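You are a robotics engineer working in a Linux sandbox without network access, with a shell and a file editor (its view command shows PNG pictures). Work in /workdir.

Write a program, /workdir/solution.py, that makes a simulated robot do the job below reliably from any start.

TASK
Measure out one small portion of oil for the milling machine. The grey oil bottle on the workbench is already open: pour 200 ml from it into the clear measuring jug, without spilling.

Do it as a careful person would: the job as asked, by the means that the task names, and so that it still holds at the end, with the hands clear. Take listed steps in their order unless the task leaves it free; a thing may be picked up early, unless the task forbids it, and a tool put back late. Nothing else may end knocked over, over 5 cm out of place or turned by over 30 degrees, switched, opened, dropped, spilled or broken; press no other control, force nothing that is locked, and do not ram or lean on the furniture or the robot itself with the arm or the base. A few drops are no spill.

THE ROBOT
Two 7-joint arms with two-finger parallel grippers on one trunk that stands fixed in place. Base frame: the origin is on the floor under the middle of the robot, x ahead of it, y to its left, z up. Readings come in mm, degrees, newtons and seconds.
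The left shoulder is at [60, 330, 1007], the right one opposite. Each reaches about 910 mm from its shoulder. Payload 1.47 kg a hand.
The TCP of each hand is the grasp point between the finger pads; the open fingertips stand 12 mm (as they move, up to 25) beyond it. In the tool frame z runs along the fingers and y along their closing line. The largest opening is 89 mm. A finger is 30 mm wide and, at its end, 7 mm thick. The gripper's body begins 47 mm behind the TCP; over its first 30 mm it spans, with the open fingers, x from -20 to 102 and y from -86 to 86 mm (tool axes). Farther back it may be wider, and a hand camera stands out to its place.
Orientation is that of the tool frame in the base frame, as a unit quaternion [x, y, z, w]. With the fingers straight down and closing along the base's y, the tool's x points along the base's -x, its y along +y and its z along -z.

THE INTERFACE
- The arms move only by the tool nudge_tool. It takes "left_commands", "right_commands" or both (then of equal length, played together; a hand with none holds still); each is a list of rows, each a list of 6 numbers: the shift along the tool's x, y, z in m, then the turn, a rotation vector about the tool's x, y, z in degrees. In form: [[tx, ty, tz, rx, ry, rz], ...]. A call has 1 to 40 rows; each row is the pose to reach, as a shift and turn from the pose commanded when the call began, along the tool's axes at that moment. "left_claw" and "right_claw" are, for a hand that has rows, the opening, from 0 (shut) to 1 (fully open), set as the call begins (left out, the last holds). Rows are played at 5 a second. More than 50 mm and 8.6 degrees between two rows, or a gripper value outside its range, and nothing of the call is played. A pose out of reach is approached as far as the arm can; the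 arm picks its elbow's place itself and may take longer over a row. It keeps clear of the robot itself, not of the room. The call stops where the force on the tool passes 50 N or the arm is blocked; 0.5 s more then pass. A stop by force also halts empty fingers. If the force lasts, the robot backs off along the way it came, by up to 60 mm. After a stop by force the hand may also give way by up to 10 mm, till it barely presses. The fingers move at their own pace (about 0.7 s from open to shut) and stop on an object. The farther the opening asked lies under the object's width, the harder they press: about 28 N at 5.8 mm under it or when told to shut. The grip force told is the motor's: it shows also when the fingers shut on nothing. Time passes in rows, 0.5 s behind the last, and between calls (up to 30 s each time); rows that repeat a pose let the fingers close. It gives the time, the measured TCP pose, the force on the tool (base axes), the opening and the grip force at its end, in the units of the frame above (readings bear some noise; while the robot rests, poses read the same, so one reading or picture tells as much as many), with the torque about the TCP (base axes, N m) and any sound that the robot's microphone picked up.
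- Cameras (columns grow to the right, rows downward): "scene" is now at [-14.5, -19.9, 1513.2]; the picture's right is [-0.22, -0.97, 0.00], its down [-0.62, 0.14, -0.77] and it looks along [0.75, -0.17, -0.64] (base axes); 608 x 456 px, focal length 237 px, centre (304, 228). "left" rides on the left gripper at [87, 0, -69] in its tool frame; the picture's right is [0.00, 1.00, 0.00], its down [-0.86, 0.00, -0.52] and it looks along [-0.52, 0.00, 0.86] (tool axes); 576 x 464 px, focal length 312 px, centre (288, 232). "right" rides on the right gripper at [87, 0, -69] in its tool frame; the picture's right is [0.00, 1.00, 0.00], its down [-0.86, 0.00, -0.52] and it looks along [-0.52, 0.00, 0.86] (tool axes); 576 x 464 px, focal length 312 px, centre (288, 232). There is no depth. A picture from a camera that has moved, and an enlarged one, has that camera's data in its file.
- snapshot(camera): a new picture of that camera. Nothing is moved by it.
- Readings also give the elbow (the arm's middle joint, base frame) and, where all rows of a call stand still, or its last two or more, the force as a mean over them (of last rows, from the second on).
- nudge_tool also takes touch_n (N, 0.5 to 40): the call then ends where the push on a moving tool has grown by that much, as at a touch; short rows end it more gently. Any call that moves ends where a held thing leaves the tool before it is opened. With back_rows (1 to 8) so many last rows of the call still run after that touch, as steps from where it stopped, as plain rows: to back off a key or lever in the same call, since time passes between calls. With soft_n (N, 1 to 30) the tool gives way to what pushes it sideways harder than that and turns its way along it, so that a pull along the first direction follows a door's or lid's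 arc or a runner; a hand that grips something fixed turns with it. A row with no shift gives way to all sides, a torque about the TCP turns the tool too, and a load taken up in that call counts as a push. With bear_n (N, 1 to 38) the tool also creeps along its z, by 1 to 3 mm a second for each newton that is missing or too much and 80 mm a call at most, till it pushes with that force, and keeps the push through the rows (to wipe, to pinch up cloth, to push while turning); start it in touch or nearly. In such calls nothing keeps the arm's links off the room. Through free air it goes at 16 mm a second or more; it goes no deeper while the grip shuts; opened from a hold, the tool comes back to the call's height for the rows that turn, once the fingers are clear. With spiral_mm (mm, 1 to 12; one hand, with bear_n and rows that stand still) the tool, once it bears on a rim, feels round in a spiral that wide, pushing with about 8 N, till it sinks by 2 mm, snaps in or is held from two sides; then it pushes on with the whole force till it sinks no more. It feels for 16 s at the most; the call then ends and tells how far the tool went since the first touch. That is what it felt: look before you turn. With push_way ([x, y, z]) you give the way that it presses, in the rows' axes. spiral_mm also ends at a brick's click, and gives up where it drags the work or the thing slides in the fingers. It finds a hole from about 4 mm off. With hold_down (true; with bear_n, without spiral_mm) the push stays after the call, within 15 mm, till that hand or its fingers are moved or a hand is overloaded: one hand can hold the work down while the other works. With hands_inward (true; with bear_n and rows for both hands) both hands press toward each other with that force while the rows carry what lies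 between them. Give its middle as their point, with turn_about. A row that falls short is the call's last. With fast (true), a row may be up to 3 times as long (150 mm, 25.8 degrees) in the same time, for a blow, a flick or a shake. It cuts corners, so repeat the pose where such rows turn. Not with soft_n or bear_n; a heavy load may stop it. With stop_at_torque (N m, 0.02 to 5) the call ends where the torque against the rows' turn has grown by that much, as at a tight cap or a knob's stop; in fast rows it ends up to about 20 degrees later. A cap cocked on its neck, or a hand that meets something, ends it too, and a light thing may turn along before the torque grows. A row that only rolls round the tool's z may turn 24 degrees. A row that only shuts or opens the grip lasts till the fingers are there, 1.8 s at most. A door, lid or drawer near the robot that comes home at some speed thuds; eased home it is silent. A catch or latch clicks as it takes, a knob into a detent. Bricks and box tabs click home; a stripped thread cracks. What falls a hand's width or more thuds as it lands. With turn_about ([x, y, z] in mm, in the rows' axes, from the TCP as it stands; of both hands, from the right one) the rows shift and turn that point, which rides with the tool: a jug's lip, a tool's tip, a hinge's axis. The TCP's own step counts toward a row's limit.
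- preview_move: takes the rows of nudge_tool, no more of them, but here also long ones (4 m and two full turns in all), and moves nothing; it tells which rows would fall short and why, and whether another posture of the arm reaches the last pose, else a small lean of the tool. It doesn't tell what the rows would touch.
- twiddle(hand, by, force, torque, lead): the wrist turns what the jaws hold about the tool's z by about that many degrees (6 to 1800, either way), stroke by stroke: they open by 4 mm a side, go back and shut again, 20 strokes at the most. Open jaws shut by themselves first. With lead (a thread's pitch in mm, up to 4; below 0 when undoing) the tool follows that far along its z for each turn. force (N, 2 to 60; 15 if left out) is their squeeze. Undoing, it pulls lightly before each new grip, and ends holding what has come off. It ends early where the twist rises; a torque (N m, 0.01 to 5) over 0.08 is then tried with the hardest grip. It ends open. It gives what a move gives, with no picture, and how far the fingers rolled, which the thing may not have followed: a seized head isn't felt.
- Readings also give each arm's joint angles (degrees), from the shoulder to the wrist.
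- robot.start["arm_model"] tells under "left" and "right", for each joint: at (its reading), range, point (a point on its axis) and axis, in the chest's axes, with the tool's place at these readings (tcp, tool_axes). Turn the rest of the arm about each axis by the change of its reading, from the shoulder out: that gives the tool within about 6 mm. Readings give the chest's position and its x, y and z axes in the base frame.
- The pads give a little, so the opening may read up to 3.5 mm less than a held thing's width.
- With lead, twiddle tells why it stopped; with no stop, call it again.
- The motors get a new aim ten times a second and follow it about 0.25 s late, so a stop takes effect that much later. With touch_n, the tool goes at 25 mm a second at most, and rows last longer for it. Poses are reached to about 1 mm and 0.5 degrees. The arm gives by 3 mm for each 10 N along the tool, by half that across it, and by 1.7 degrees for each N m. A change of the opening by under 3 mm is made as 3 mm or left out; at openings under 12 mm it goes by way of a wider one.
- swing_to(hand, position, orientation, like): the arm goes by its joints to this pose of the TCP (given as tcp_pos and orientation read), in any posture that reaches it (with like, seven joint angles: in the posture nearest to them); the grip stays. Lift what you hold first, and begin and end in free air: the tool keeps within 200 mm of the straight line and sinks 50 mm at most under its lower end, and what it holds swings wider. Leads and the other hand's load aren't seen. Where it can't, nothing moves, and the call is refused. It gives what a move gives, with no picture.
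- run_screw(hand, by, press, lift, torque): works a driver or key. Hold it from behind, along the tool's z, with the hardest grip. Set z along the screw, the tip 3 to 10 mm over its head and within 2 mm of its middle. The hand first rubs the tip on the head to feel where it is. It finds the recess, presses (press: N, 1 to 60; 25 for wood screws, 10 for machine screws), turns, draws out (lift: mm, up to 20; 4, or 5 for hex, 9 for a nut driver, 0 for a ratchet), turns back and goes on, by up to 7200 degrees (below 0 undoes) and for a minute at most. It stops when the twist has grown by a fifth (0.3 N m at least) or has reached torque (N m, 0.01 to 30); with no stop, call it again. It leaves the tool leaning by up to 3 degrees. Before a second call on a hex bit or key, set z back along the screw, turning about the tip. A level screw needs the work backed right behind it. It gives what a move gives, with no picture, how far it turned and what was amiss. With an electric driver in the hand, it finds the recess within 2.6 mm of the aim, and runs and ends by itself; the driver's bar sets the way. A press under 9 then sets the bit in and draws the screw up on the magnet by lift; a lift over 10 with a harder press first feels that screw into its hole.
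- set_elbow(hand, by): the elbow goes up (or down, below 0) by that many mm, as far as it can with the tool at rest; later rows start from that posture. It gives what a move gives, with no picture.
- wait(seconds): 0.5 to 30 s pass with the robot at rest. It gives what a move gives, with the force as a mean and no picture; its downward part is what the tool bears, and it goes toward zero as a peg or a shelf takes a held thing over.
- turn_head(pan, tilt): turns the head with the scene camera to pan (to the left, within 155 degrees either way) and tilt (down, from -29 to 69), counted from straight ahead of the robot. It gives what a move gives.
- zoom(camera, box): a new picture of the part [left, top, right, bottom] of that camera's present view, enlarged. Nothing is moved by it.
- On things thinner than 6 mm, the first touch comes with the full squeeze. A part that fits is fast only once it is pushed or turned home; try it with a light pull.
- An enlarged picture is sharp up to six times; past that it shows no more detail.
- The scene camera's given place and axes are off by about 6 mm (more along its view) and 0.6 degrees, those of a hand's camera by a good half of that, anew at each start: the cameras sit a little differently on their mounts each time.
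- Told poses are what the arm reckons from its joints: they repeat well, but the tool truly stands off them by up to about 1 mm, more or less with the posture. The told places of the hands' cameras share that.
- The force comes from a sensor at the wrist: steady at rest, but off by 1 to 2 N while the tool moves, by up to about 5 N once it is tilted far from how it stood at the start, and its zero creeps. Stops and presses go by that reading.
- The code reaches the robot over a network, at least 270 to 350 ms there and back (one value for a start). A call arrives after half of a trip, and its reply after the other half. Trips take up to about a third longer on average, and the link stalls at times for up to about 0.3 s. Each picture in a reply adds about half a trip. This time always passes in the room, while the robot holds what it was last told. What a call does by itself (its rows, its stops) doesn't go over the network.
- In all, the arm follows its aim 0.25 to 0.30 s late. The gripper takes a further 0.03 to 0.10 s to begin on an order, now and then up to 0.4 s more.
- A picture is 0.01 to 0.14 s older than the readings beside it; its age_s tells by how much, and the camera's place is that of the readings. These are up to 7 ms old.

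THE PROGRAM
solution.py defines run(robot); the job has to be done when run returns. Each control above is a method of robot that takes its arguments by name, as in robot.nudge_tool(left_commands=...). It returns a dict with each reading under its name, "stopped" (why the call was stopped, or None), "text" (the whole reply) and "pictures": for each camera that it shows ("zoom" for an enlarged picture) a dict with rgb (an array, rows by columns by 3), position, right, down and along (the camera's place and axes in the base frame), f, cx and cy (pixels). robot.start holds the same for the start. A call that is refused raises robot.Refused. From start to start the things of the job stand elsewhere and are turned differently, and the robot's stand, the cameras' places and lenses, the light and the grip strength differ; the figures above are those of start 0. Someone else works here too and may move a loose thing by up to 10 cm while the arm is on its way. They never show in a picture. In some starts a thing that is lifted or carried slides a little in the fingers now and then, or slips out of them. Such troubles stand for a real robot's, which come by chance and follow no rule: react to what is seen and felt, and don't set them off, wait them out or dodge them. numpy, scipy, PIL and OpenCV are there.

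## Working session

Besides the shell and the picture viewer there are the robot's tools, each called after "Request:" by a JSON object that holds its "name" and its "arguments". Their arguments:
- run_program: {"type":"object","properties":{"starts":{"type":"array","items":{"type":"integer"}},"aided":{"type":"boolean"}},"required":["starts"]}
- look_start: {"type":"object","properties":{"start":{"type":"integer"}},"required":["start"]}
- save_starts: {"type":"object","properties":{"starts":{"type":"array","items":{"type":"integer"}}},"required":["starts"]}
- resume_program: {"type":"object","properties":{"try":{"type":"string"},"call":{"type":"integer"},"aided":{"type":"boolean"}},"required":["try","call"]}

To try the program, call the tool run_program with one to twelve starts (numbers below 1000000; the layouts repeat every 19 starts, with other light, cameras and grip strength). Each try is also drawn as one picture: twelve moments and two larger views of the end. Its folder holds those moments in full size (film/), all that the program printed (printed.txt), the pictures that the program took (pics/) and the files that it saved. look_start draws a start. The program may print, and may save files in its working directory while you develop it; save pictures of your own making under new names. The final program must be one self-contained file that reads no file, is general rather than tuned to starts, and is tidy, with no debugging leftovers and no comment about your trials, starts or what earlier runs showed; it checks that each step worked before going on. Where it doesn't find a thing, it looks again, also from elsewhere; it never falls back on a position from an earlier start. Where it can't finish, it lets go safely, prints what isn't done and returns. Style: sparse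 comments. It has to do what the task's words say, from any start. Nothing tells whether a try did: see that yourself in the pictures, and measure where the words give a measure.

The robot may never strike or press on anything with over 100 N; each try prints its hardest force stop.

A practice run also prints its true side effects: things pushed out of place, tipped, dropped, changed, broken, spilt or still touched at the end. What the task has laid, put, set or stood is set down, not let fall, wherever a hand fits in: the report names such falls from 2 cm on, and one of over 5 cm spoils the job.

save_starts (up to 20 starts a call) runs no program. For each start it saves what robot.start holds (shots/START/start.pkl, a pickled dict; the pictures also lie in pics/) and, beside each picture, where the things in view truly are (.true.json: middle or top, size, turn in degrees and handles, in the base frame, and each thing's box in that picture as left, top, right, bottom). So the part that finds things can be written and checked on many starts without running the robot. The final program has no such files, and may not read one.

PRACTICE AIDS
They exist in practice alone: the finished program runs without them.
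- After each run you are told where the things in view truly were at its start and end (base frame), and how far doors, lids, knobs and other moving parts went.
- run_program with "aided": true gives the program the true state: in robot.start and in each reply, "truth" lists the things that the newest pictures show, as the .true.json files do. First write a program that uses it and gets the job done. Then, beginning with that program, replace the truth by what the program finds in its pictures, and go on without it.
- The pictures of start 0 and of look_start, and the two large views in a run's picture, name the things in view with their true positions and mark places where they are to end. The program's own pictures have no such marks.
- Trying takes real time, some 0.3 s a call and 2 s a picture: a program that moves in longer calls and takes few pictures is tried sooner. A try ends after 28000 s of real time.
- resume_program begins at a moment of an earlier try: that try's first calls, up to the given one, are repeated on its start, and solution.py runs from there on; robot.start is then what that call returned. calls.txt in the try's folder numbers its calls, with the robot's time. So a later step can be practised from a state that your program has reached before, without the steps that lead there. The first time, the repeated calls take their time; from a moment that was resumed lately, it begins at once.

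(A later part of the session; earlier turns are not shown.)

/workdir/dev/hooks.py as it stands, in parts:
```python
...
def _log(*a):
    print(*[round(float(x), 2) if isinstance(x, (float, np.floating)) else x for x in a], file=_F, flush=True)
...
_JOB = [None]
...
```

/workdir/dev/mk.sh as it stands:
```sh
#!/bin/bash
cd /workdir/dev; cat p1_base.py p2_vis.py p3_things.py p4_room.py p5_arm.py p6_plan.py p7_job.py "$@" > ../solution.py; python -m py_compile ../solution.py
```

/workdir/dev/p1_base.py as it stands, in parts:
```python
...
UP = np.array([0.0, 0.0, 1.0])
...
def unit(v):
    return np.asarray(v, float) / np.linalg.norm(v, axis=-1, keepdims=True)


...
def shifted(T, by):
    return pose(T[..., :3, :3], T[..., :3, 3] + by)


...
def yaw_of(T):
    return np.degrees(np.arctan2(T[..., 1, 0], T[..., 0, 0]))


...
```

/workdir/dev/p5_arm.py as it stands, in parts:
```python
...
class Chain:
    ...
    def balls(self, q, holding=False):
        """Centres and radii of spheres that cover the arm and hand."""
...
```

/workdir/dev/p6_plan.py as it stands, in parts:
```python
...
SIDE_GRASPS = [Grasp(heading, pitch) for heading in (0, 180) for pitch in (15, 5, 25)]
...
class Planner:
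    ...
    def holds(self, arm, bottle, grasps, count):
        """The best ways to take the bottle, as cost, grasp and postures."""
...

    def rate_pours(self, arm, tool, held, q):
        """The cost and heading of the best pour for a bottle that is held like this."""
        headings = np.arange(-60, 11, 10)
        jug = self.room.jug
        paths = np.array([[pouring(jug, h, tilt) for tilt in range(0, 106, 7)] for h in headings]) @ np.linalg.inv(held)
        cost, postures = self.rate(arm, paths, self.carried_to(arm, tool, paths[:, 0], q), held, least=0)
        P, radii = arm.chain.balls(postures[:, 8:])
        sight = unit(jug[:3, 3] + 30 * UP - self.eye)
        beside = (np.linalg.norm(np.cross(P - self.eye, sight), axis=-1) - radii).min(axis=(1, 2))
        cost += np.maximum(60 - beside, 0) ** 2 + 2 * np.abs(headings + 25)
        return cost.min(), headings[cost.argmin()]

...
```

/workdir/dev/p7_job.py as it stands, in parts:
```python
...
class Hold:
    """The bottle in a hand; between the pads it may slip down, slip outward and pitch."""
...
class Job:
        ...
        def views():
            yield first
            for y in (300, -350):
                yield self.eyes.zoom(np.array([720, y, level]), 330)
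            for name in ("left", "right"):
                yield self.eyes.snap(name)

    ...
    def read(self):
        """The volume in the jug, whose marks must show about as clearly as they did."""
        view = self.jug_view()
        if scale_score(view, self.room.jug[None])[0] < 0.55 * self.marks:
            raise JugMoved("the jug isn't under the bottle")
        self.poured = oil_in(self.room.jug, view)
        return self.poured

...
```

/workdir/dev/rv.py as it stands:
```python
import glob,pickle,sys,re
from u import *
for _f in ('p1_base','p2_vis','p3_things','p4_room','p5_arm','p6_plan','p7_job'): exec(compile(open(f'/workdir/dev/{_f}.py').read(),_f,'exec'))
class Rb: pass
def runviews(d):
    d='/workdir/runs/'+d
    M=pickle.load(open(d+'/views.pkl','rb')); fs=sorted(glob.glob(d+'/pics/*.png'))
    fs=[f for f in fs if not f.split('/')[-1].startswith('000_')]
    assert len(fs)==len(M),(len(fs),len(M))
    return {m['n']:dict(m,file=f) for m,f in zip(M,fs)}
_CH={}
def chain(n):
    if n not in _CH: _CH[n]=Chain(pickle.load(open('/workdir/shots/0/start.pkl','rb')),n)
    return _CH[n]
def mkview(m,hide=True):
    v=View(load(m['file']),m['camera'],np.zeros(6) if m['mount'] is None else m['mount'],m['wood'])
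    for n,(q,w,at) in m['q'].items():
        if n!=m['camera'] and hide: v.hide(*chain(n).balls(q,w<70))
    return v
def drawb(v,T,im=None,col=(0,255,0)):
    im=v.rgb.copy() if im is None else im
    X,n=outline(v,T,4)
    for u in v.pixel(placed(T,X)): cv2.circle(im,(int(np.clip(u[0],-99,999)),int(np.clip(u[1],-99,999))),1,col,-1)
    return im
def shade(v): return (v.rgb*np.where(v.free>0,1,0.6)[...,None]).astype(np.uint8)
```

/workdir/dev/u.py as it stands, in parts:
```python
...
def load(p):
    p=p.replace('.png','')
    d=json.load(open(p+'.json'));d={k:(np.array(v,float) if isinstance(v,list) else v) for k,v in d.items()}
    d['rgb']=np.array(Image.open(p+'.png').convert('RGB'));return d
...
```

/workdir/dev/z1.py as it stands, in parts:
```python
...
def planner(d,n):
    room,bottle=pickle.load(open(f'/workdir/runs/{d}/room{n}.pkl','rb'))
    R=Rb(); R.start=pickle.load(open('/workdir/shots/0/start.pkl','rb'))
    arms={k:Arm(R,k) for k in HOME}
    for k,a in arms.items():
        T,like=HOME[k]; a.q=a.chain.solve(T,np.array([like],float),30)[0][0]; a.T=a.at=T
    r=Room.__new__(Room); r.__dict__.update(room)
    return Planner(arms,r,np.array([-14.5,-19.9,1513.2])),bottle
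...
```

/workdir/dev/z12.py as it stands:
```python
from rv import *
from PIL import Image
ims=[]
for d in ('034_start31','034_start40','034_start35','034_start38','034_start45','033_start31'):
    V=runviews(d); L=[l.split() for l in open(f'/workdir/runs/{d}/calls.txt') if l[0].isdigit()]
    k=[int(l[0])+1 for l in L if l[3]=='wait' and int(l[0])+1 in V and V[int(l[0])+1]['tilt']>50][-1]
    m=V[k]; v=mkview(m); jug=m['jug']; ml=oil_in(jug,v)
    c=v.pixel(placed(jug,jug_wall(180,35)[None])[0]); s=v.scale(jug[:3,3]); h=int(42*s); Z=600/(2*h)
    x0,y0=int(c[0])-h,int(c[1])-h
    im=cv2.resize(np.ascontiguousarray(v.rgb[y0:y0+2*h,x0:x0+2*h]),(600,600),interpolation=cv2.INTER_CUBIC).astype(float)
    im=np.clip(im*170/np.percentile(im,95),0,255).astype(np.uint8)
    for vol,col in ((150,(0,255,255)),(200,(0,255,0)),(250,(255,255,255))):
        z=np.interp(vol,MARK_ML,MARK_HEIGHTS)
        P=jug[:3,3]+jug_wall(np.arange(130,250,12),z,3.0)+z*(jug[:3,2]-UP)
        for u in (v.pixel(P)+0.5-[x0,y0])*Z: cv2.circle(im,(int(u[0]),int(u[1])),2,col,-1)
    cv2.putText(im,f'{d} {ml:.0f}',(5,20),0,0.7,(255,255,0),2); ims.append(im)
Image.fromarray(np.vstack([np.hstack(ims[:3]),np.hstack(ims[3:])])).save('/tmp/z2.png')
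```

View /tmp/z2.png

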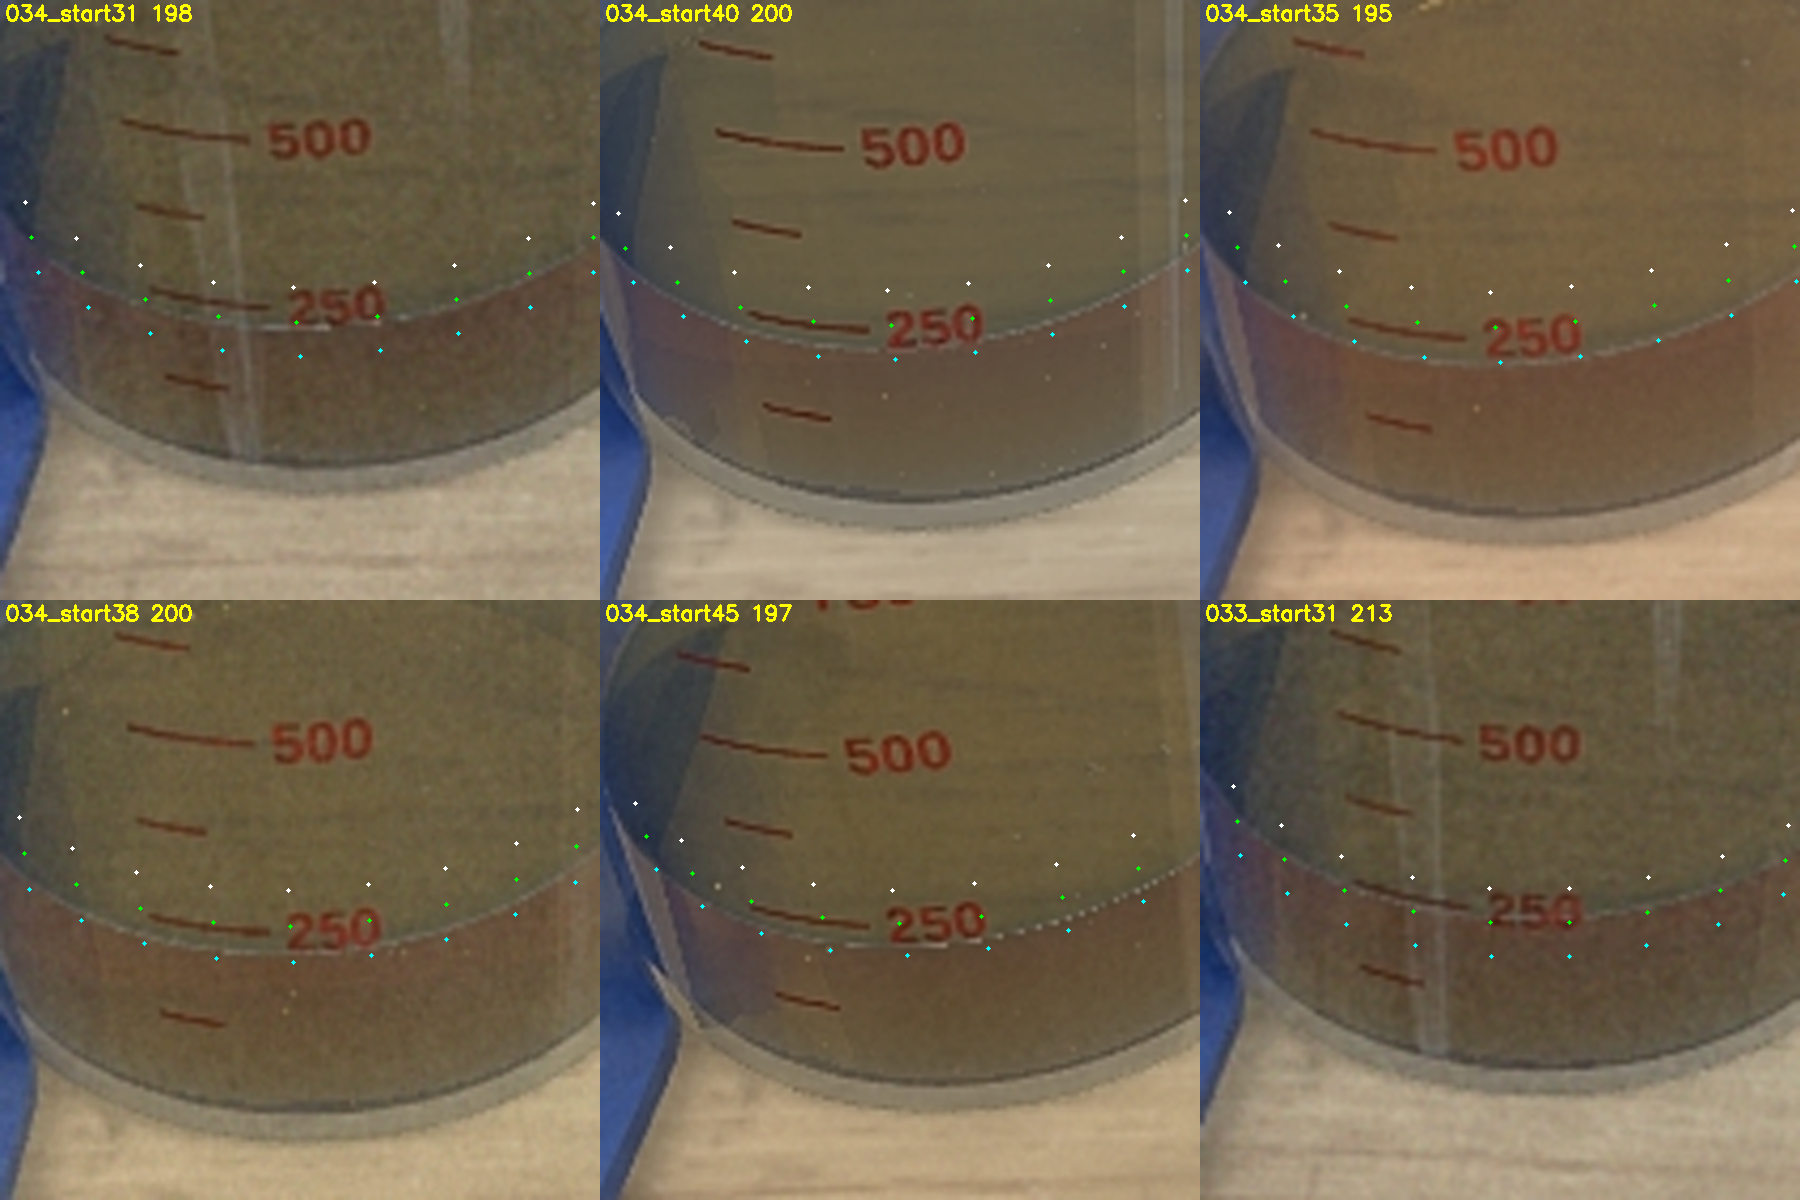

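```bash
cd /workdir/dev; sed -i 's/v.rgb\[y0:y0+2\*h,x0:x0+2\*h\]/np.pad(v.rgb,((0,200),(0,200),(0,0)))[y0:y0+2*h,x0:x0+2*h]/' z12.py; python z12.py
```

```text
(no output)
```

View /tmp/z2.png

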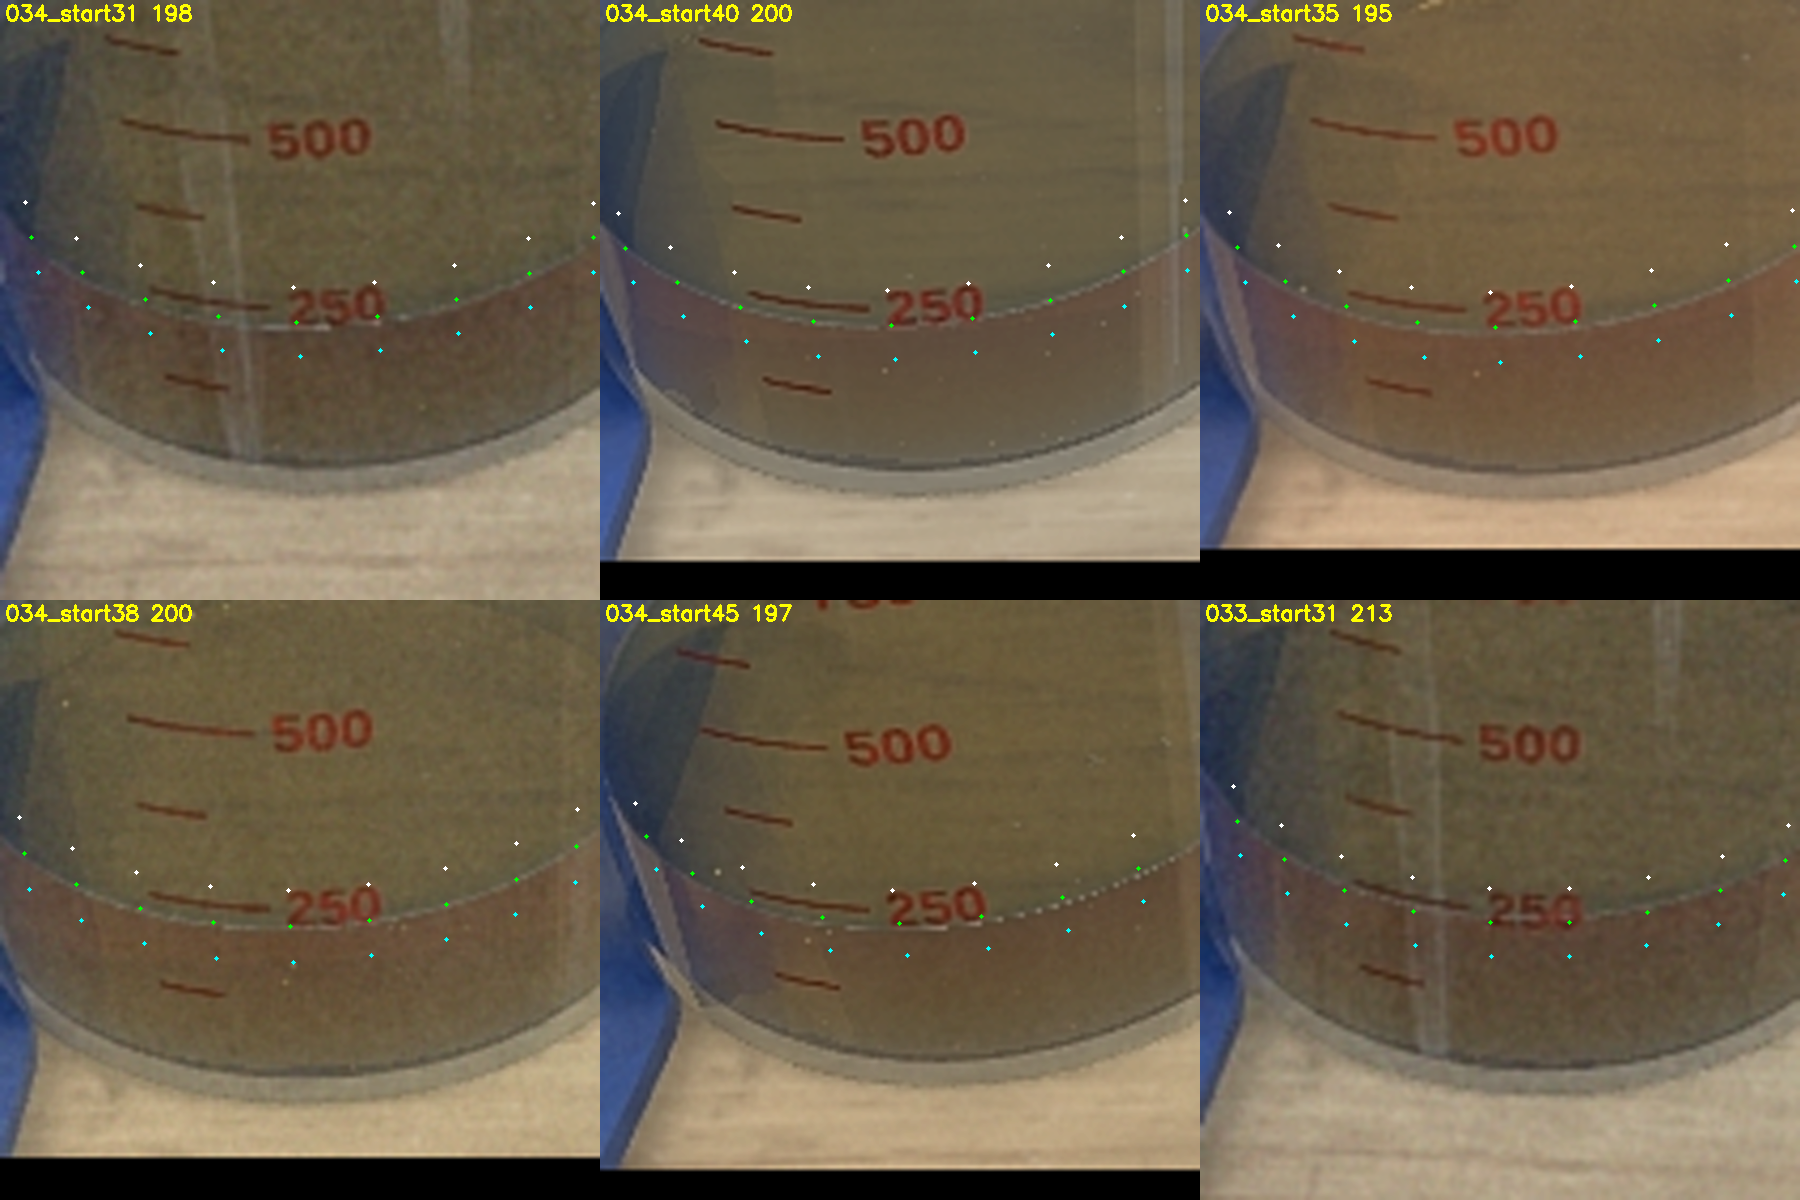

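```bash
cd /workdir/dev; cat > faults.py <<'E'


# ---- development: injected faults
_DONE = set()
def _once(k):
    new = k not in _DONE
    _DONE.add(k)
    if new: _log("FAULT", k)
    return new
_survey = Job.survey
def _s(self, attempt):
    _survey(self, attempt)
    if _once("bottle"): self.bottle = shifted(self.bottle, [-30, -70, 0])
Job.survey = _s
_bring = Job.bring_to_jug
def _b(self):
    if _once("jug"): self.room.jug = shifted(self.room.jug, [-50, 60, 0])
    _bring(self)
Job.bring_to_jug = _b
_ins = Hold.insecure
Hold.insecure = lambda self: _ins(self) or bool(_JOB[0].spout and _JOB[0].tilt == 45 and _once("slip%d" % _JOB[0].measured))
E
./mk.sh hooks.py faults.py
```

```text
(no output)
```

Request:
{"name": "run_program", "arguments": {"starts": [46,47,53,60,64,55], "aided": true}}

```text
start 46: the program ran to its end; ended at 379 s after 277 calls; force stops 0; side effects: none; picture: runs/035_start46/film.png
truly, at the start (base frame, mm): way oil bottle middle [625.0, -143.0, 991.0], turned -151.0 degrees; measuring jug middle [748.0, 104.0, 954.0], turned -91.0 degrees
truly, at the end (base frame, mm): way oil bottle middle [624.0, -147.0, 991.0], turned 32.0 degrees; measuring jug middle [748.0, 105.0, 953.0], turned -90.0 degrees; deburring stone middle [660.0, -490.0, 892.0], turned 0.0 degrees; job card middle [650.0, -300.0, 881.0], turned -90.0 degrees
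truly, parts that move: spray button slides from 0 (shut) to 4 (open) mm: -0 at the start, -0 to -0 on the way, -0 at the end; left workbench drawer slides from 0 (shut) to 465 (open) mm: 0 at the start, 0 to 0 on the way, 0 at the end
Setback: the bottle isn't where it was.
Setback: the bottle has slipped in the fingers.
Setback: the bottle has slipped in the fingers.
Done: about 197 ml of oil are in the jug.

start 47: the program ran to its end; ended at 310 s after 238 calls; force stops 0; side effects: none; picture: runs/035_start47/film.png
truly, at the start (base frame, mm): way oil bottle middle [539.0, -13.0, 991.0], turned 115.0 degrees; measuring jug middle [698.0, 204.0, 954.0], turned -91.0 degrees
truly, at the end (base frame, mm): way oil bottle middle [541.0, -13.0, 991.0], turned 118.0 degrees; measuring jug middle [698.0, 205.0, 953.0], turned -90.0 degrees; deburring stone middle [610.0, -390.0, 892.0], turned 0.0 degrees; job card middle [600.0, -200.0, 881.0], turned -90.0 degrees; microfibre cloth middle [700.0, 419.0, 883.0], its own corners [[536.0, 588.0, 884.0], [534.0, 265.0, 883.0], [854.0, 255.0, 883.0], [859.0, 579.0, 883.0]], 100% lying open; parts scale tare button middle [584.0, -655.0, 899.0], slid to -0.0 (shut 0.0, open 2.0)
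truly, parts that move: parts scale tare button slides from 0 (shut) to 2 (open) mm: -0 at the start, -0 to -0 on the way, -0 at the end; spray button slides from 0 (shut) to 4 (open) mm: -0 at the start, -0 to -0 on the way, -0 at the end; left workbench drawer slides from 0 (shut) to 465 (open) mm: 0 at the start, 0 to 0 on the way, 0 at the end
Setback: the bottle isn't where it was.
Setback: the bottle has slipped in the fingers.
Setback: the bottle has slipped in the fingers.
Done: about 199 ml of oil are in the jug.

start 53: the program ran to its end; ended at 307 s after 232 calls; force stops 0; side effects: none; picture: runs/035_start53/film.png
truly, at the start (base frame, mm): way oil bottle middle [657.0, 17.0, 991.0], turned -53.0 degrees; measuring jug middle [798.0, 104.0, 954.0], turned -91.0 degrees
truly, at the end (base frame, mm): way oil bottle middle [655.0, 23.0, 991.0], turned -53.0 degrees; measuring jug middle [798.0, 105.0, 953.0], turned -90.0 degrees; deburring stone middle [710.0, -490.0, 892.0], turned 0.0 degrees; job card middle [700.0, -300.0, 881.0], turned -90.0 degrees
truly, parts that move: spray button slides from 0 (shut) to 4 (open) mm: -0 at the start, -0 to -0 on the way, -0 at the end; left workbench drawer slides from 0 (shut) to 465 (open) mm: 0 at the start, 0 to 0 on the way, 0 at the end
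Setback: the bottle isn't where it was.
Setback: the bottle has slipped in the fingers.
Setback: the bottle has slipped in the fingers.
Done: about 204 ml of oil are in the jug.

start 60: the program ran to its end; ended at 383 s after 282 calls; force stops 0; side effects: none; picture: runs/035_start60/film.png
truly, at the start (base frame, mm): way oil bottle middle [727.0, 46.0, 991.0], turned 121.0 degrees; measuring jug middle [798.0, 254.0, 954.0], turned -91.0 degrees
truly, at the end (base frame, mm): way oil bottle middle [730.0, 45.0, 991.0], turned 121.0 degrees; measuring jug middle [798.0, 255.0, 953.0], turned -90.0 degrees; deburring stone middle [710.0, -340.0, 892.0], turned 0.0 degrees
truly, parts that move: parts scale tare button slides from 0 (shut) to 2 (open) mm: -0 at the start, -0 to -0 on the way, -0 at the end; spray button slides from 0 (shut) to 4 (open) mm: -0 at the start, -0 to -0 on the way, -0 at the end; left workbench drawer slides from 0 (shut) to 465 (open) mm: 0 at the start, 0 to 0 on the way, 0 at the end
Setback: the bottle isn't where it was.
Setback: the bottle has slipped in the fingers.
Setback: the bottle has slipped in the fingers.
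Setback: the bottle has slipped in the fingers.
Done: about 200 ml of oil are in the jug.

start 64: the program ran to its end; ended at 541 s after 435 calls; force stops 0; side effects: jug tipped; jug was pushed out of place; rag was pushed out of place; picture: runs/035_start64/film.png
truly, at the start (base frame, mm): way oil bottle middle [613.0, -6.0, 991.0], turned -4.0 degrees; measuring jug middle [648.0, 204.0, 954.0], turned -91.0 degrees
truly, at the end (base frame, mm): way oil bottle middle [596.0, 439.0, 995.0], turned 0.0 degrees; measuring jug middle [748.0, 424.0, 942.0], turned -18.0 degrees; deburring stone middle [560.0, -390.0, 892.0], turned 0.0 degrees; microfibre cloth middle [656.0, 444.0, 894.0], its own corners [[485.0, 588.0, 884.0], [626.0, 326.0, 883.0], [769.0, 340.0, 906.0], [809.0, 577.0, 883.0]], 69% lying open; job card middle [550.0, -200.0, 881.0], turned -90.0 degrees; parts scale middle [620.0, -600.0, 889.0], turned -90.0 degrees; parts scale tare button middle [534.0, -655.0, 899.0], slid to -0.0 (shut 0.0, open 2.0)
truly, parts that move: spray button slides from 0 (shut) to 4 (open) mm: -0 at the start, -0 to -0 on the way, -0 at the end; parts scale tare button slides from 0 (shut) to 2 (open) mm: -0 at the start, -0 to -0 on the way, -0 at the end; left workbench drawer slides from 0 (shut) to 465 (open) mm: 0 at the start, 0 to 0 on the way, 0 at the end; spray bottle trigger turns from 0 (shut) to 20 (open) degrees: -0 at the start, -0 to -0 on the way, -0 at the end
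Setback: the bottle isn't where it was.
Setback: the left arm was held up (out of reach).
Setback: the left arm was held up (out of reach).
Setback: the bottle has slipped in the fingers.
Setback: no standing bottle is seen.
Setback: the bottle isn't where it was.
Setback: no standing bottle is seen.
Setback: no standing bottle is seen.
Setback: the bottle isn't where it was.
Setback: no standing bottle is seen.
Setback: the bottle isn't where it was.
Setback: no standing bottle is seen.
Setback: no standing bottle is seen.
Setback: no standing bottle is seen.
Not done: only about 0 ml of oil are in the jug.
Not done: the bottle may not be back in its place.

start 55: the program ran to its end; ended at 403 s after 321 calls; force stops 0; side effects: none; picture: runs/035_start55/film.png
truly, at the start (base frame, mm): way oil bottle middle [634.0, -118.0, 991.0], turned -66.0 degrees; measuring jug middle [648.0, 104.0, 954.0], turned -91.0 degrees; spray button middle [750.0, -130.0, 1051.0], slid to -0.0 (shut 0.0, open 4.0); job card middle [550.0, -300.0, 881.0], turned -90.0 degrees
truly, at the end (base frame, mm): way oil bottle middle [633.0, -118.0, 991.0], turned -66.0 degrees; measuring jug middle [648.0, 105.0, 953.0], turned -90.0 degrees; deburring stone middle [560.0, -490.0, 892.0], turned 0.0 degrees; job card middle [550.0, -300.0, 881.0], turned -90.0 degrees; microfibre cloth middle [650.0, 319.0, 883.0], its own corners [[486.0, 488.0, 884.0], [484.0, 165.0, 883.0], [804.0, 155.0, 883.0], [809.0, 479.0, 883.0]], 100% lying open; rubber stamp middle [730.0, -330.0, 919.0], turned -90.0 degrees; spray button middle [750.0, -130.0, 1051.0], slid to -0.0 (shut 0.0, open 4.0)
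truly, parts that move: spray button slides from 0 (shut) to 4 (open) mm: -0 at the start, -0 to -0 on the way, -0 at the end; left workbench drawer slides from 0 (shut) to 465 (open) mm: 0 at the start, 0 to 0 on the way, 0 at the end; spray bottle trigger turns from 0 (shut) to 20 (open) degrees: -0 at the start, -0 to -0 on the way, -0 at the end
Setback: the bottle isn't where it was.
Setback: the bottle has slipped in the fingers.
Setback: the bottle has slipped in the fingers.
Setback: the bottle has slipped in the fingers.
Done: about 195 ml of oil are in the jug.
```

View /workdir/runs/035_start64/film.png

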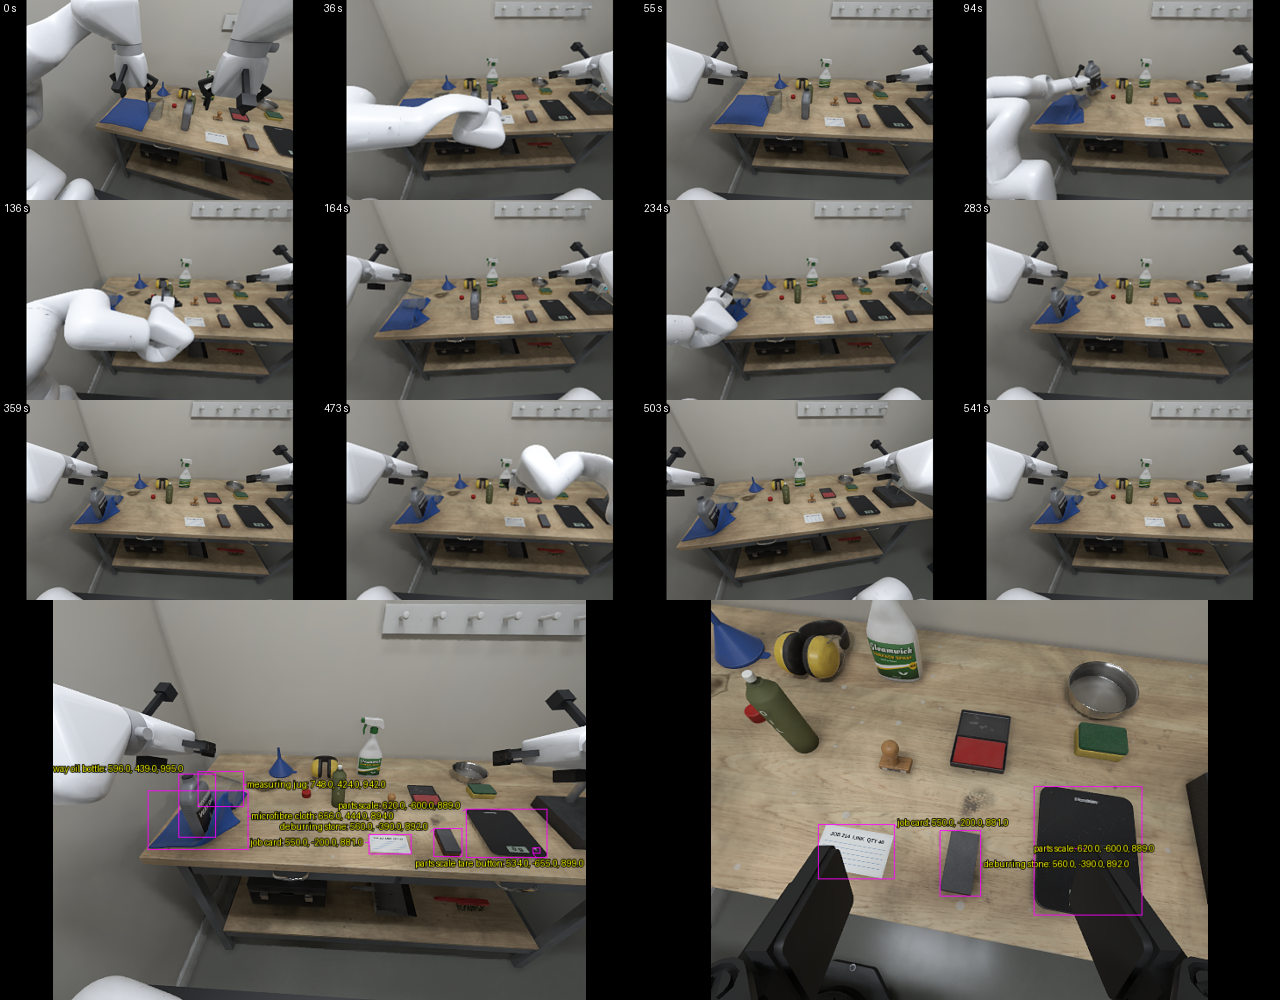

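```bash
cd /workdir/runs; cut -c1-175 035_start64/log.txt | awk '/FAULT jug/{f=1} f' | head -75
```

```text
FAULT jug
 fit_jug 62 [597.4 282.2 883.8 y4.7 t1.6] -0.01
 fit_jug 63 [461.4 239.7 884.2 y0.8 t0.3] 0.12
   TRUTH measuring jug ([660.0, 222.0, 955.0], -85.0, 3)
  #64 nudge_tool left 10 87.8 [ 649.2  110.8 1062.4] [ 28  11  -8 133   0 -39   1] F [ 1.9 -0.9 -7.4] M [0.05, 0.37, -0.07] 57.2  
 track 65 [-3.  1.  0.] 0.48 [ 672.8  102.4 1086.9] ([673.0, 102.0, 1084.0], -19.0, 0)
 fit_jug 67 [600.0 282.2 881.0 y0.9 t2.7] 0.01
 fit_jug 68 [468.4 420.2 883.5 y-0.8 t1.0] 0.27
   TRUTH measuring jug ([708.0, 314.0, 959.0], -40.0, 8)
   TRUTH microfibre cloth ([651.0, 431.0, 887.0], None, None)
  #69 nudge_tool left 10 93.9 [ 725.4  243.2 1087.9] [ -6  25  -6 102 -70 -45  52] F [ 2.1 -0.8 -7.1] M [0.08, 0.32, -0.14] 57.2  
 track 70 [-2.  1.  0.] 0.55 [ 746.8  230.3 1111.4] ([747.0, 229.0, 1109.0], -31.0, 1)
 fit_jug 72 [597.8 275.8 884.2 y-7.5 t3.0] 0.04
 fit_jug 73 [694.4 254.6 883.2 y-56.0 t4.1] 0.19
   TRUTH measuring jug ([717.0, 434.0, 948.0], -16.0, 89)
   TRUTH microfibre cloth ([651.0, 442.0, 889.0], None, None)
  #74 nudge_tool left 10 100.3 [ 726.7  384.4 1079.9] [-19  35  -9  88 -80 -58  60] F [ 5.9 -3.5 10.6] M [0.06, 0.13, -0.12] 57.2  
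setback the left arm was held up (out of reach)
 track 76 [-2.  2.  0.] 0.57 [ 748.5  371.4 1104. ] ([749.0, 371.0, 1102.0], -30.0, 2)
landing [611.2 -7.5 880.8 y-4.4 t0.0] asked [611.2 -7.5 880.8 y-4.4 t0.0] 0.02
   TRUTH measuring jug ([710.0, 437.0, 951.0], -16.0, 91)
   TRUTH microfibre cloth ([649.0, 443.0, 889.0], None, None)
  #78 nudge_tool left 11 107.0 [ 722.4  224.5 1083.9] [  2  18  -6 117 -42 -36  31] F [ 2.  -0.2 -7.1] M [0.1, 0.36, -0.08] 57.2  
setback the left arm was held up (out of reach)
 track 80 [-4.  2. -5.] 0.5 [ 748.9  214.5 1107. ] ([749.0, 214.0, 1104.0], -22.0, 7)
landing [611.2 -7.5 880.8 y-4.4 t0.0] asked [611.2 -7.5 880.8 y-4.4 t0.0] 0.02
  #82 nudge_tool left 12 113.9 [ 620.5   67.7 1072. ] [ 43  11  -9 132  28 -42 -16] F [ 2.  -0.1 -7.1] M [0.07, 0.38, -0.08] 57.2  
 track 83 [-4.  2. -5.] 0.52 [ 646.9   60.3 1095.9] ([647.0, 60.0, 1093.0], -16.0, 5)
 fit_jug 85 [599.0 282.6 883.5 y0.9 t3.5] 0.05
 fit_jug 86 [703.2 425.2 883.9 y33.2 t3.0] 0.09
  #87 nudge_tool left 12 120.5 [585.2  -4.7 988.5] [ 58  33  -7 119  56 -59 -21] F [ 1.6 -0.2 -6.7] M [0.01, 0.41, 0.01] 57.2  
 track 88 [-6.  2. -5.] 0.51 [ 611.1   -7.  1016. ] ([611.0, -7.0, 1011.0], -6.0, 1)
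 fit_jug 90 [602.5 285.4 880.6 y5.1 t1.3] -0.02
 fit_jug 91 [705.7 474.7 884.2 y71.3 t3.2] 0.3
  #92 nudge_tool left 34 128.8 [585.2  -5.4 969.5] [ 58  36  -7 119  54 -61 -18] F [ 1.8 -0.4 -3.8] M [-0.04, 0.26, -0.02] 57.2 stopped in row 20 (left hand): the force on the
   TRUTH way oil bottle ([609.0, -7.0, 991.0], -6.0, 0)
  #93 nudge_tool left 5 131.8 [584.9  -4.2 968.4] [ 58  36  -7 119  55 -60 -18] F [ 1.7 -0.3  1.2] M [0.0, 0.21, 0.01] 88.8  
  #94 nudge_tool left 4 133.4 [478.9   4.6 997.3] [ 65  20  -1 133  70 -62 -26] F [2.5 0.  1. ] M [0.0, 0.25, -0.03] 88.8  
  #95 nudge_tool left 5 135.2 [ 480.2    4.9 1127.3] [ 65   6   1 120  86 -58 -56] F [ 1.9 -0.1  1.1] M [0.01, 0.22, -0.01] 88.8  
 fit_bottle 96 [611.1 -6.7 880.8 y-4.8 t0.0] -> [609.5 -9.0 880.8 y-6.3 t0.0] 0.99
  #98 swing_to left 0 139.1 [ 479.3  319.9 1250.3] [ 12 -45  -9 134   1  35  -9] F [ 1.9 -0.3  1. ] M [0.03, 0.26, -0.02] 88.8  
 fit_jug 115 [1015.3 -167.9 884.0 y9.4 t3.6] 0.19
 fit_jug 116 [1018.6 -170.2 882.9 y7.5 t3.9] 0.2
 fit_jug 117 [465.6 -309.7 881.9 y4.0 t1.7] 0.26
 fit_jug 119 [1060.7 -174.3 883.7 y8.9 t11.2] 0.24
 fit_jug 120 [1014.2 -168.1 884.5 y8.7 t3.4] 0.19
 fit_jug 121 [683.4 385.3 883.5 y17.4 t1.6] 0.19
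 fit_jug 123 [1008.6 -164.4 885.0 y10.8 t1.9] 0.19
 fit_jug 124 [1017.2 -168.9 884.3 y8.6 t4.5] 0.2
 fit_jug 125 [466.3 -308.7 881.2 y3.9 t2.0] 0.22
 fit_jug 127 [973.7 -134.9 887.0 y9.3 t1.5] 0.15
 fit_jug 128 [1004.7 -162.1 881.4 y15.9 t1.2] 0.22
 fit_jug 129 [400.3 73.4 886.0 y-59.7 t0.4] 0.08
 fit_jug 131 [1014.6 -164.9 882.9 y8.7 t3.9] 0.2
 fit_jug 132 [1016.0 -171.8 883.9 y9.6 t4.5] 0.17
 fit_jug 133 [807.7 49.1 884.4 y-51.4 t5.2] 0.3
survey 16.82 880.91 450.0 590.0 [609.2 -9.4 880.9 y-5.4 t0.0] [596.6 279.0 885.6 y0.5 t1.7]
pouring_hold True 0.67
  #134 swing_to left 0 184.6 [ 479.6    2.5 1128.8] [ 60   6   6 121  84 -58 -56] F [ 1.5 -0.5  0.3] M [0.01, 0.11, 0.04] 88.8  
 fit_bottle 135 [609.2 -9.4 880.9 y-5.4 t0.0] -> [608.2 -9.2 880.9 y-5.8 t0.0] 0.95
  #137 nudge_tool left 4 187.9 [ 478.2    3.3 1000. ] [ 63  19   2 134  68 -63 -27] F [ 1.6 -0.2  1.2] M [0.02, 0.23, -0.01] 88.8  
 fit_bottle 138 [608.2 -9.2 880.9 y-5.8 t0.0] -> [605.9 -8.9 880.9 y-6.0 t0.0] 0.74
  #140 nudge_tool left 2 190.2 [530.2  -1.4 985.6] [ 59  25  -1 127  62 -59 -25] F [ 1.6 -0.6  1. ] M [0.01, 0.2, 0.03] 88.8  
 fit_bottle 141 [605.9 -8.9 880.9 y-6.0 t0.0] -> [606.8 -9.0 880.9 y-5.7 t0.0] 0.81
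  #143 nudge_tool left 4 192.8 [583.4  -6.7 971.1] [ 55  31  -3 119  58 -55 -24] F [ 1.5 -0.4  1.2] M [0.02, 0.22, 0.02] 88.8  
 fit_bottle 144 [606.8 -9.0 880.9 y-5.7 t0.0] -> [611.0 -8.6 880.9 y-6.9 t0.0] 0.57
   TRUTH way oil bottle ([610.0, -9.0, 992.0], -6.0, 1)
  #147 nudge_tool left 5 197.7 [583.5  -6.3 971.5] [ 55  32  -3 119  58 -55 -25] F [1.5 2.1 1.4] M [0.06, 0.23, 0.05] 57.2  
  #148 nudge_tool left 5 199.5 [582.7  -7.4 992.6] [ 56  29  -3 119  60 -54 -28] F [ 1.7 -0.3 -6.8] M [0.02, 0.41, 0.0] 57.2  
 track 150 [-2.  1.  0.] 0.52 [ 608.1   -9.8 1016.2] ([609.0, -10.0, 1013.0], -6.0, 1)
taken left side 0
 fit_jug 152 [595.5 279.6 888.0 y1.4 t1.9] 0.07
 fit_jug 153 [707.2 473.2 887.2 y65.5 t4.0] 0.2
  #154 nudge_tool left 11 208.3 [ 548.2   92.  1113.9] [ 56   7  -4 122  81 -55 -52] F [ 1.3 -0.4 -6.9] M [-0.02, 0.41, 0.06] 57.2  
 track 155 [-1.  1.  0.] 0.47 [ 573.2   94.1 1136.3] ([575.0, 94.0, 1135.0], 5.0, 0)
```

```bash
cd /workdir/dev; cat > z13.py <<'E'
from rv import *
from PIL import Image
V=runviews('035_start64')
ims=[cv2.resize(shade(mkview(V[k])),(480,360)) for k in (56,60,61,62,63,65,66,68) if k in V]
ims+=[ims[0]*0]*(8-len(ims))
Image.fromarray(np.vstack([np.hstack(ims[:4]),np.hstack(ims[4:])])).save('/tmp/z2.png')
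E
python z13.py; cd ../runs; for d in 034_start*; do echo $d $(awk '/^taken left side/{s="";n=0} /fit_jug/{if($2!=p+1||pm>=0.5)s=s" "$NF; else s=s"/"$NF; p=$2;pm=$NF} /^dose/{print s; exit}' $d/log.txt); done
```

```text
034_start31 0.74 0.03/0.28 0.88 0.88 0.89
034_start32 0.85 0.74 0.93 0.92 0.92 0.92
034_start33 0.9 0.55 0.9 0.9 0.91
034_start35 0.89 0.68 0.89 0.89 0.9
034_start36 0.89 0.63 0.9 0.9 0.9
034_start37 0.59 0.5 0.48 0.91 0.91 0.92
034_start38 0.77 0.25/0.26 0.89 0.89 0.9
034_start40 0.9 0.45/0.33 0.91 0.91 0.91
034_start42 0.91 0.91 0.91 0.91 0.91 0.91
034_start43 0.65 0.32/0.29 0.92 0.92 0.92
034_start44 0.8 0.09/0.32 0.92 0.92 0.92
034_start45 0.07/0.23 0.51 0.9 0.9 0.9 0.9
```

View /tmp/z2.png

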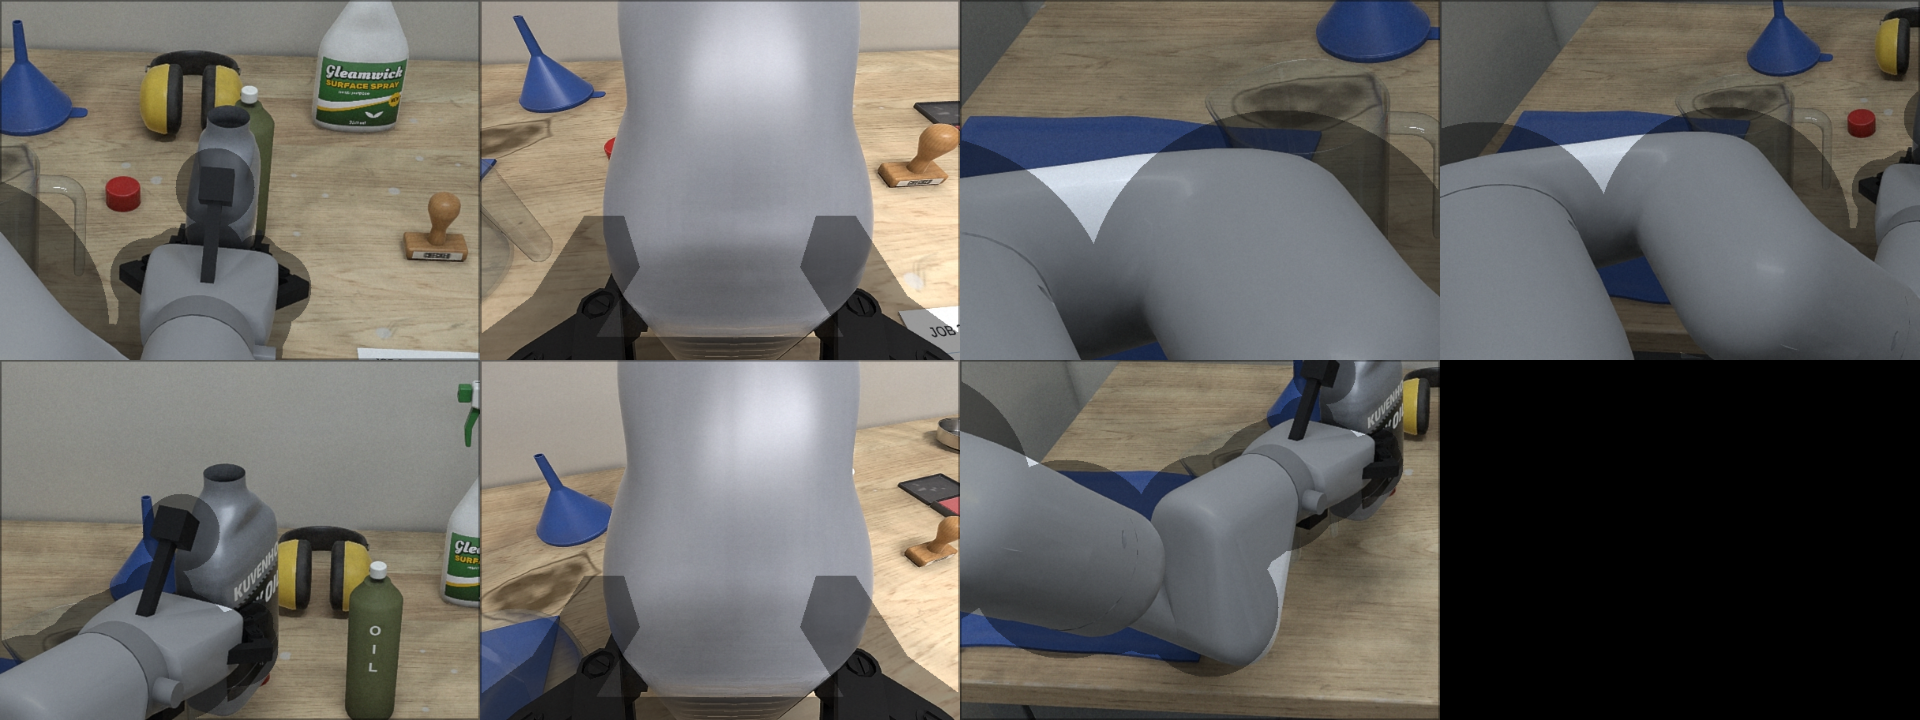

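```bash
cd /workdir/dev; python - <<'E'
s=open('p6_plan.py').read()
def rep(a,b):
    global s
    assert s.count(a)==1,a
    s=s.replace(a,b)
rep('''        P, radii = arm.chain.balls(postures[:, 8:])
        sight = unit(jug[:3, 3] + 30 * UP - self.eye)
        beside = (np.linalg.norm(np.cross(P - self.eye, sight), axis=-1) - radii).min(axis=(1, 2))
        cost += np.maximum(60 - beside, 0) ** 2 + 2 * np.abs(headings + 25)
''','''        cost += self.hiding(arm, postures[:, 8:]).max(axis=1) ** 2 + 2 * np.abs(headings + 25)
''')
rep('''    def rate_pours(self''','''    def hiding(self, arm, postures):
        """How far the arm reaches into the head's view of the jug."""
        P, radii = arm.chain.balls(postures)
        sight = unit(self.room.jug[:3, 3] + 30 * UP - self.eye)
        return np.maximum(60 + radii - np.linalg.norm(np.cross(P - self.eye, sight), axis=-1), 0).max(axis=-1)

    def rate_pours(self''')
open('p6_plan.py','w').write(s)
E
cat > z14.py <<'E'
from z1 import *
import os,re
for d in sorted(glob.glob('/workdir/runs/034_start*'))+['/workdir/runs/033_start%d'%k for k in (20,28,29,30,34,3)]+['/workdir/runs/035_start64']:
    d=d.split('/')[-1]
    V=pickle.load(open(f'/workdir/runs/{d}/views.pkl','rb'))
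    m=[m for m in V if m['hand']=='left' and m['tilt']>40][0]; n=m['n']
    first=[x for x in V if x['n']<n and x['hand'] is None][-1]
    p,b=planner(d,0); b=first['bottle']; arm=p.arms['left']; out=[]
    if d.startswith('033'):
        import z7; s=int(d[9:]); p.room.__dict__.update(z7.RM[s,0][0])
    for cost,g,post in p.holds(arm,b,SIDE_GRASPS,20):
        held=np.linalg.inv(g.tool)@g.facing
        c,h=p.rate_pours(arm,b@g.tool,held,post[-1])
        if c+cost<1500: out.append((c+cost,p.hiding(arm,post[-1])))
    out.sort()
    print(d,b[:2,3],round(yaw_of(b)),'was %.0f |'%p.hiding(arm,first['q']['left'][0]),' '.join('%.0f/%.0f'%o for o in out[:8]))
E
python z14.py
```

```text
034_start31 [541. -58.] 111 was 41 | 323/41 336/41 360/41 367/61 381/61 386/61
034_start32 [ 705. -161.] 145 was 46 | 299/17 304/14 306/31 312/17 313/20 354/0 394/31 422/34
034_start33 [671. -10.] 7 was 16 | 333/0 334/35 343/0 345/13 376/53 380/55 404/40 484/31
034_start35 [ 653. -104.] 146 was 0 | 292/17 297/25 298/19 307/37 312/2 313/37 339/33 493/32
034_start36 [572. -97.] 144 was 11 | 297/10 297/10 355/28 384/17 407/36 416/5 436/39 455/39
034_start37 [644.  27.] 99 was 71 | 645/70 799/77 1004/70
034_start38 [ 647. -161.] 116 was 42 | 325/42 327/44 340/42 376/74 435/72 491/72 515/72 907/15
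034_start40 [ 611. -129.] 167 was 37 | 327/22 331/42 338/0 341/0 379/66 385/58 392/55 486/46
034_start42 [ 652. -129.] 7 was 0 | 507/42 635/56 731/57 857/73 868/54 873/56 1083/0 1306/0
034_start43 [659.  56.] 126 was 66 | 325/66 343/66 350/66 382/85 409/85 523/85
034_start44 [663.  -7.] 123 was 47 | 327/47 329/47 349/47 517/67 739/27 760/67 1002/27 1298/67
034_start45 [609.  -9.] 176 was 77 | 339/76 352/83 357/39 382/74 383/81 396/56 397/12 404/59
033_start20 [ 560. -144.] 136 was 21 | 286/3 303/4 314/27 314/3 328/16 330/18 351/29 362/18
033_start28 [538. -14.] 116 was 32 | 311/31 327/31 349/31 358/51 360/51 378/51 412/57
033_start29 [560. 135.] 119 was 52 | 355/52 384/52 394/57 398/57 409/57 576/52
033_start30 [ 626. -101.] 125 was 36 | 317/35 322/44 346/35 375/71 395/71 427/71 807/17
033_start34 [657.  17.] 125 was 59 | 322/59 326/59 334/59 392/68 496/68 592/68 637/68 717/77
033_start3 [666. 112.] 125 was 67 | 335/67 358/67 418/67 553/74 590/74 696/60 726/74
035_start64 [607.  -9.] -6 was 76 | 347/74 353/78 365/42 390/76 390/68 398/16 402/58 403/60
```

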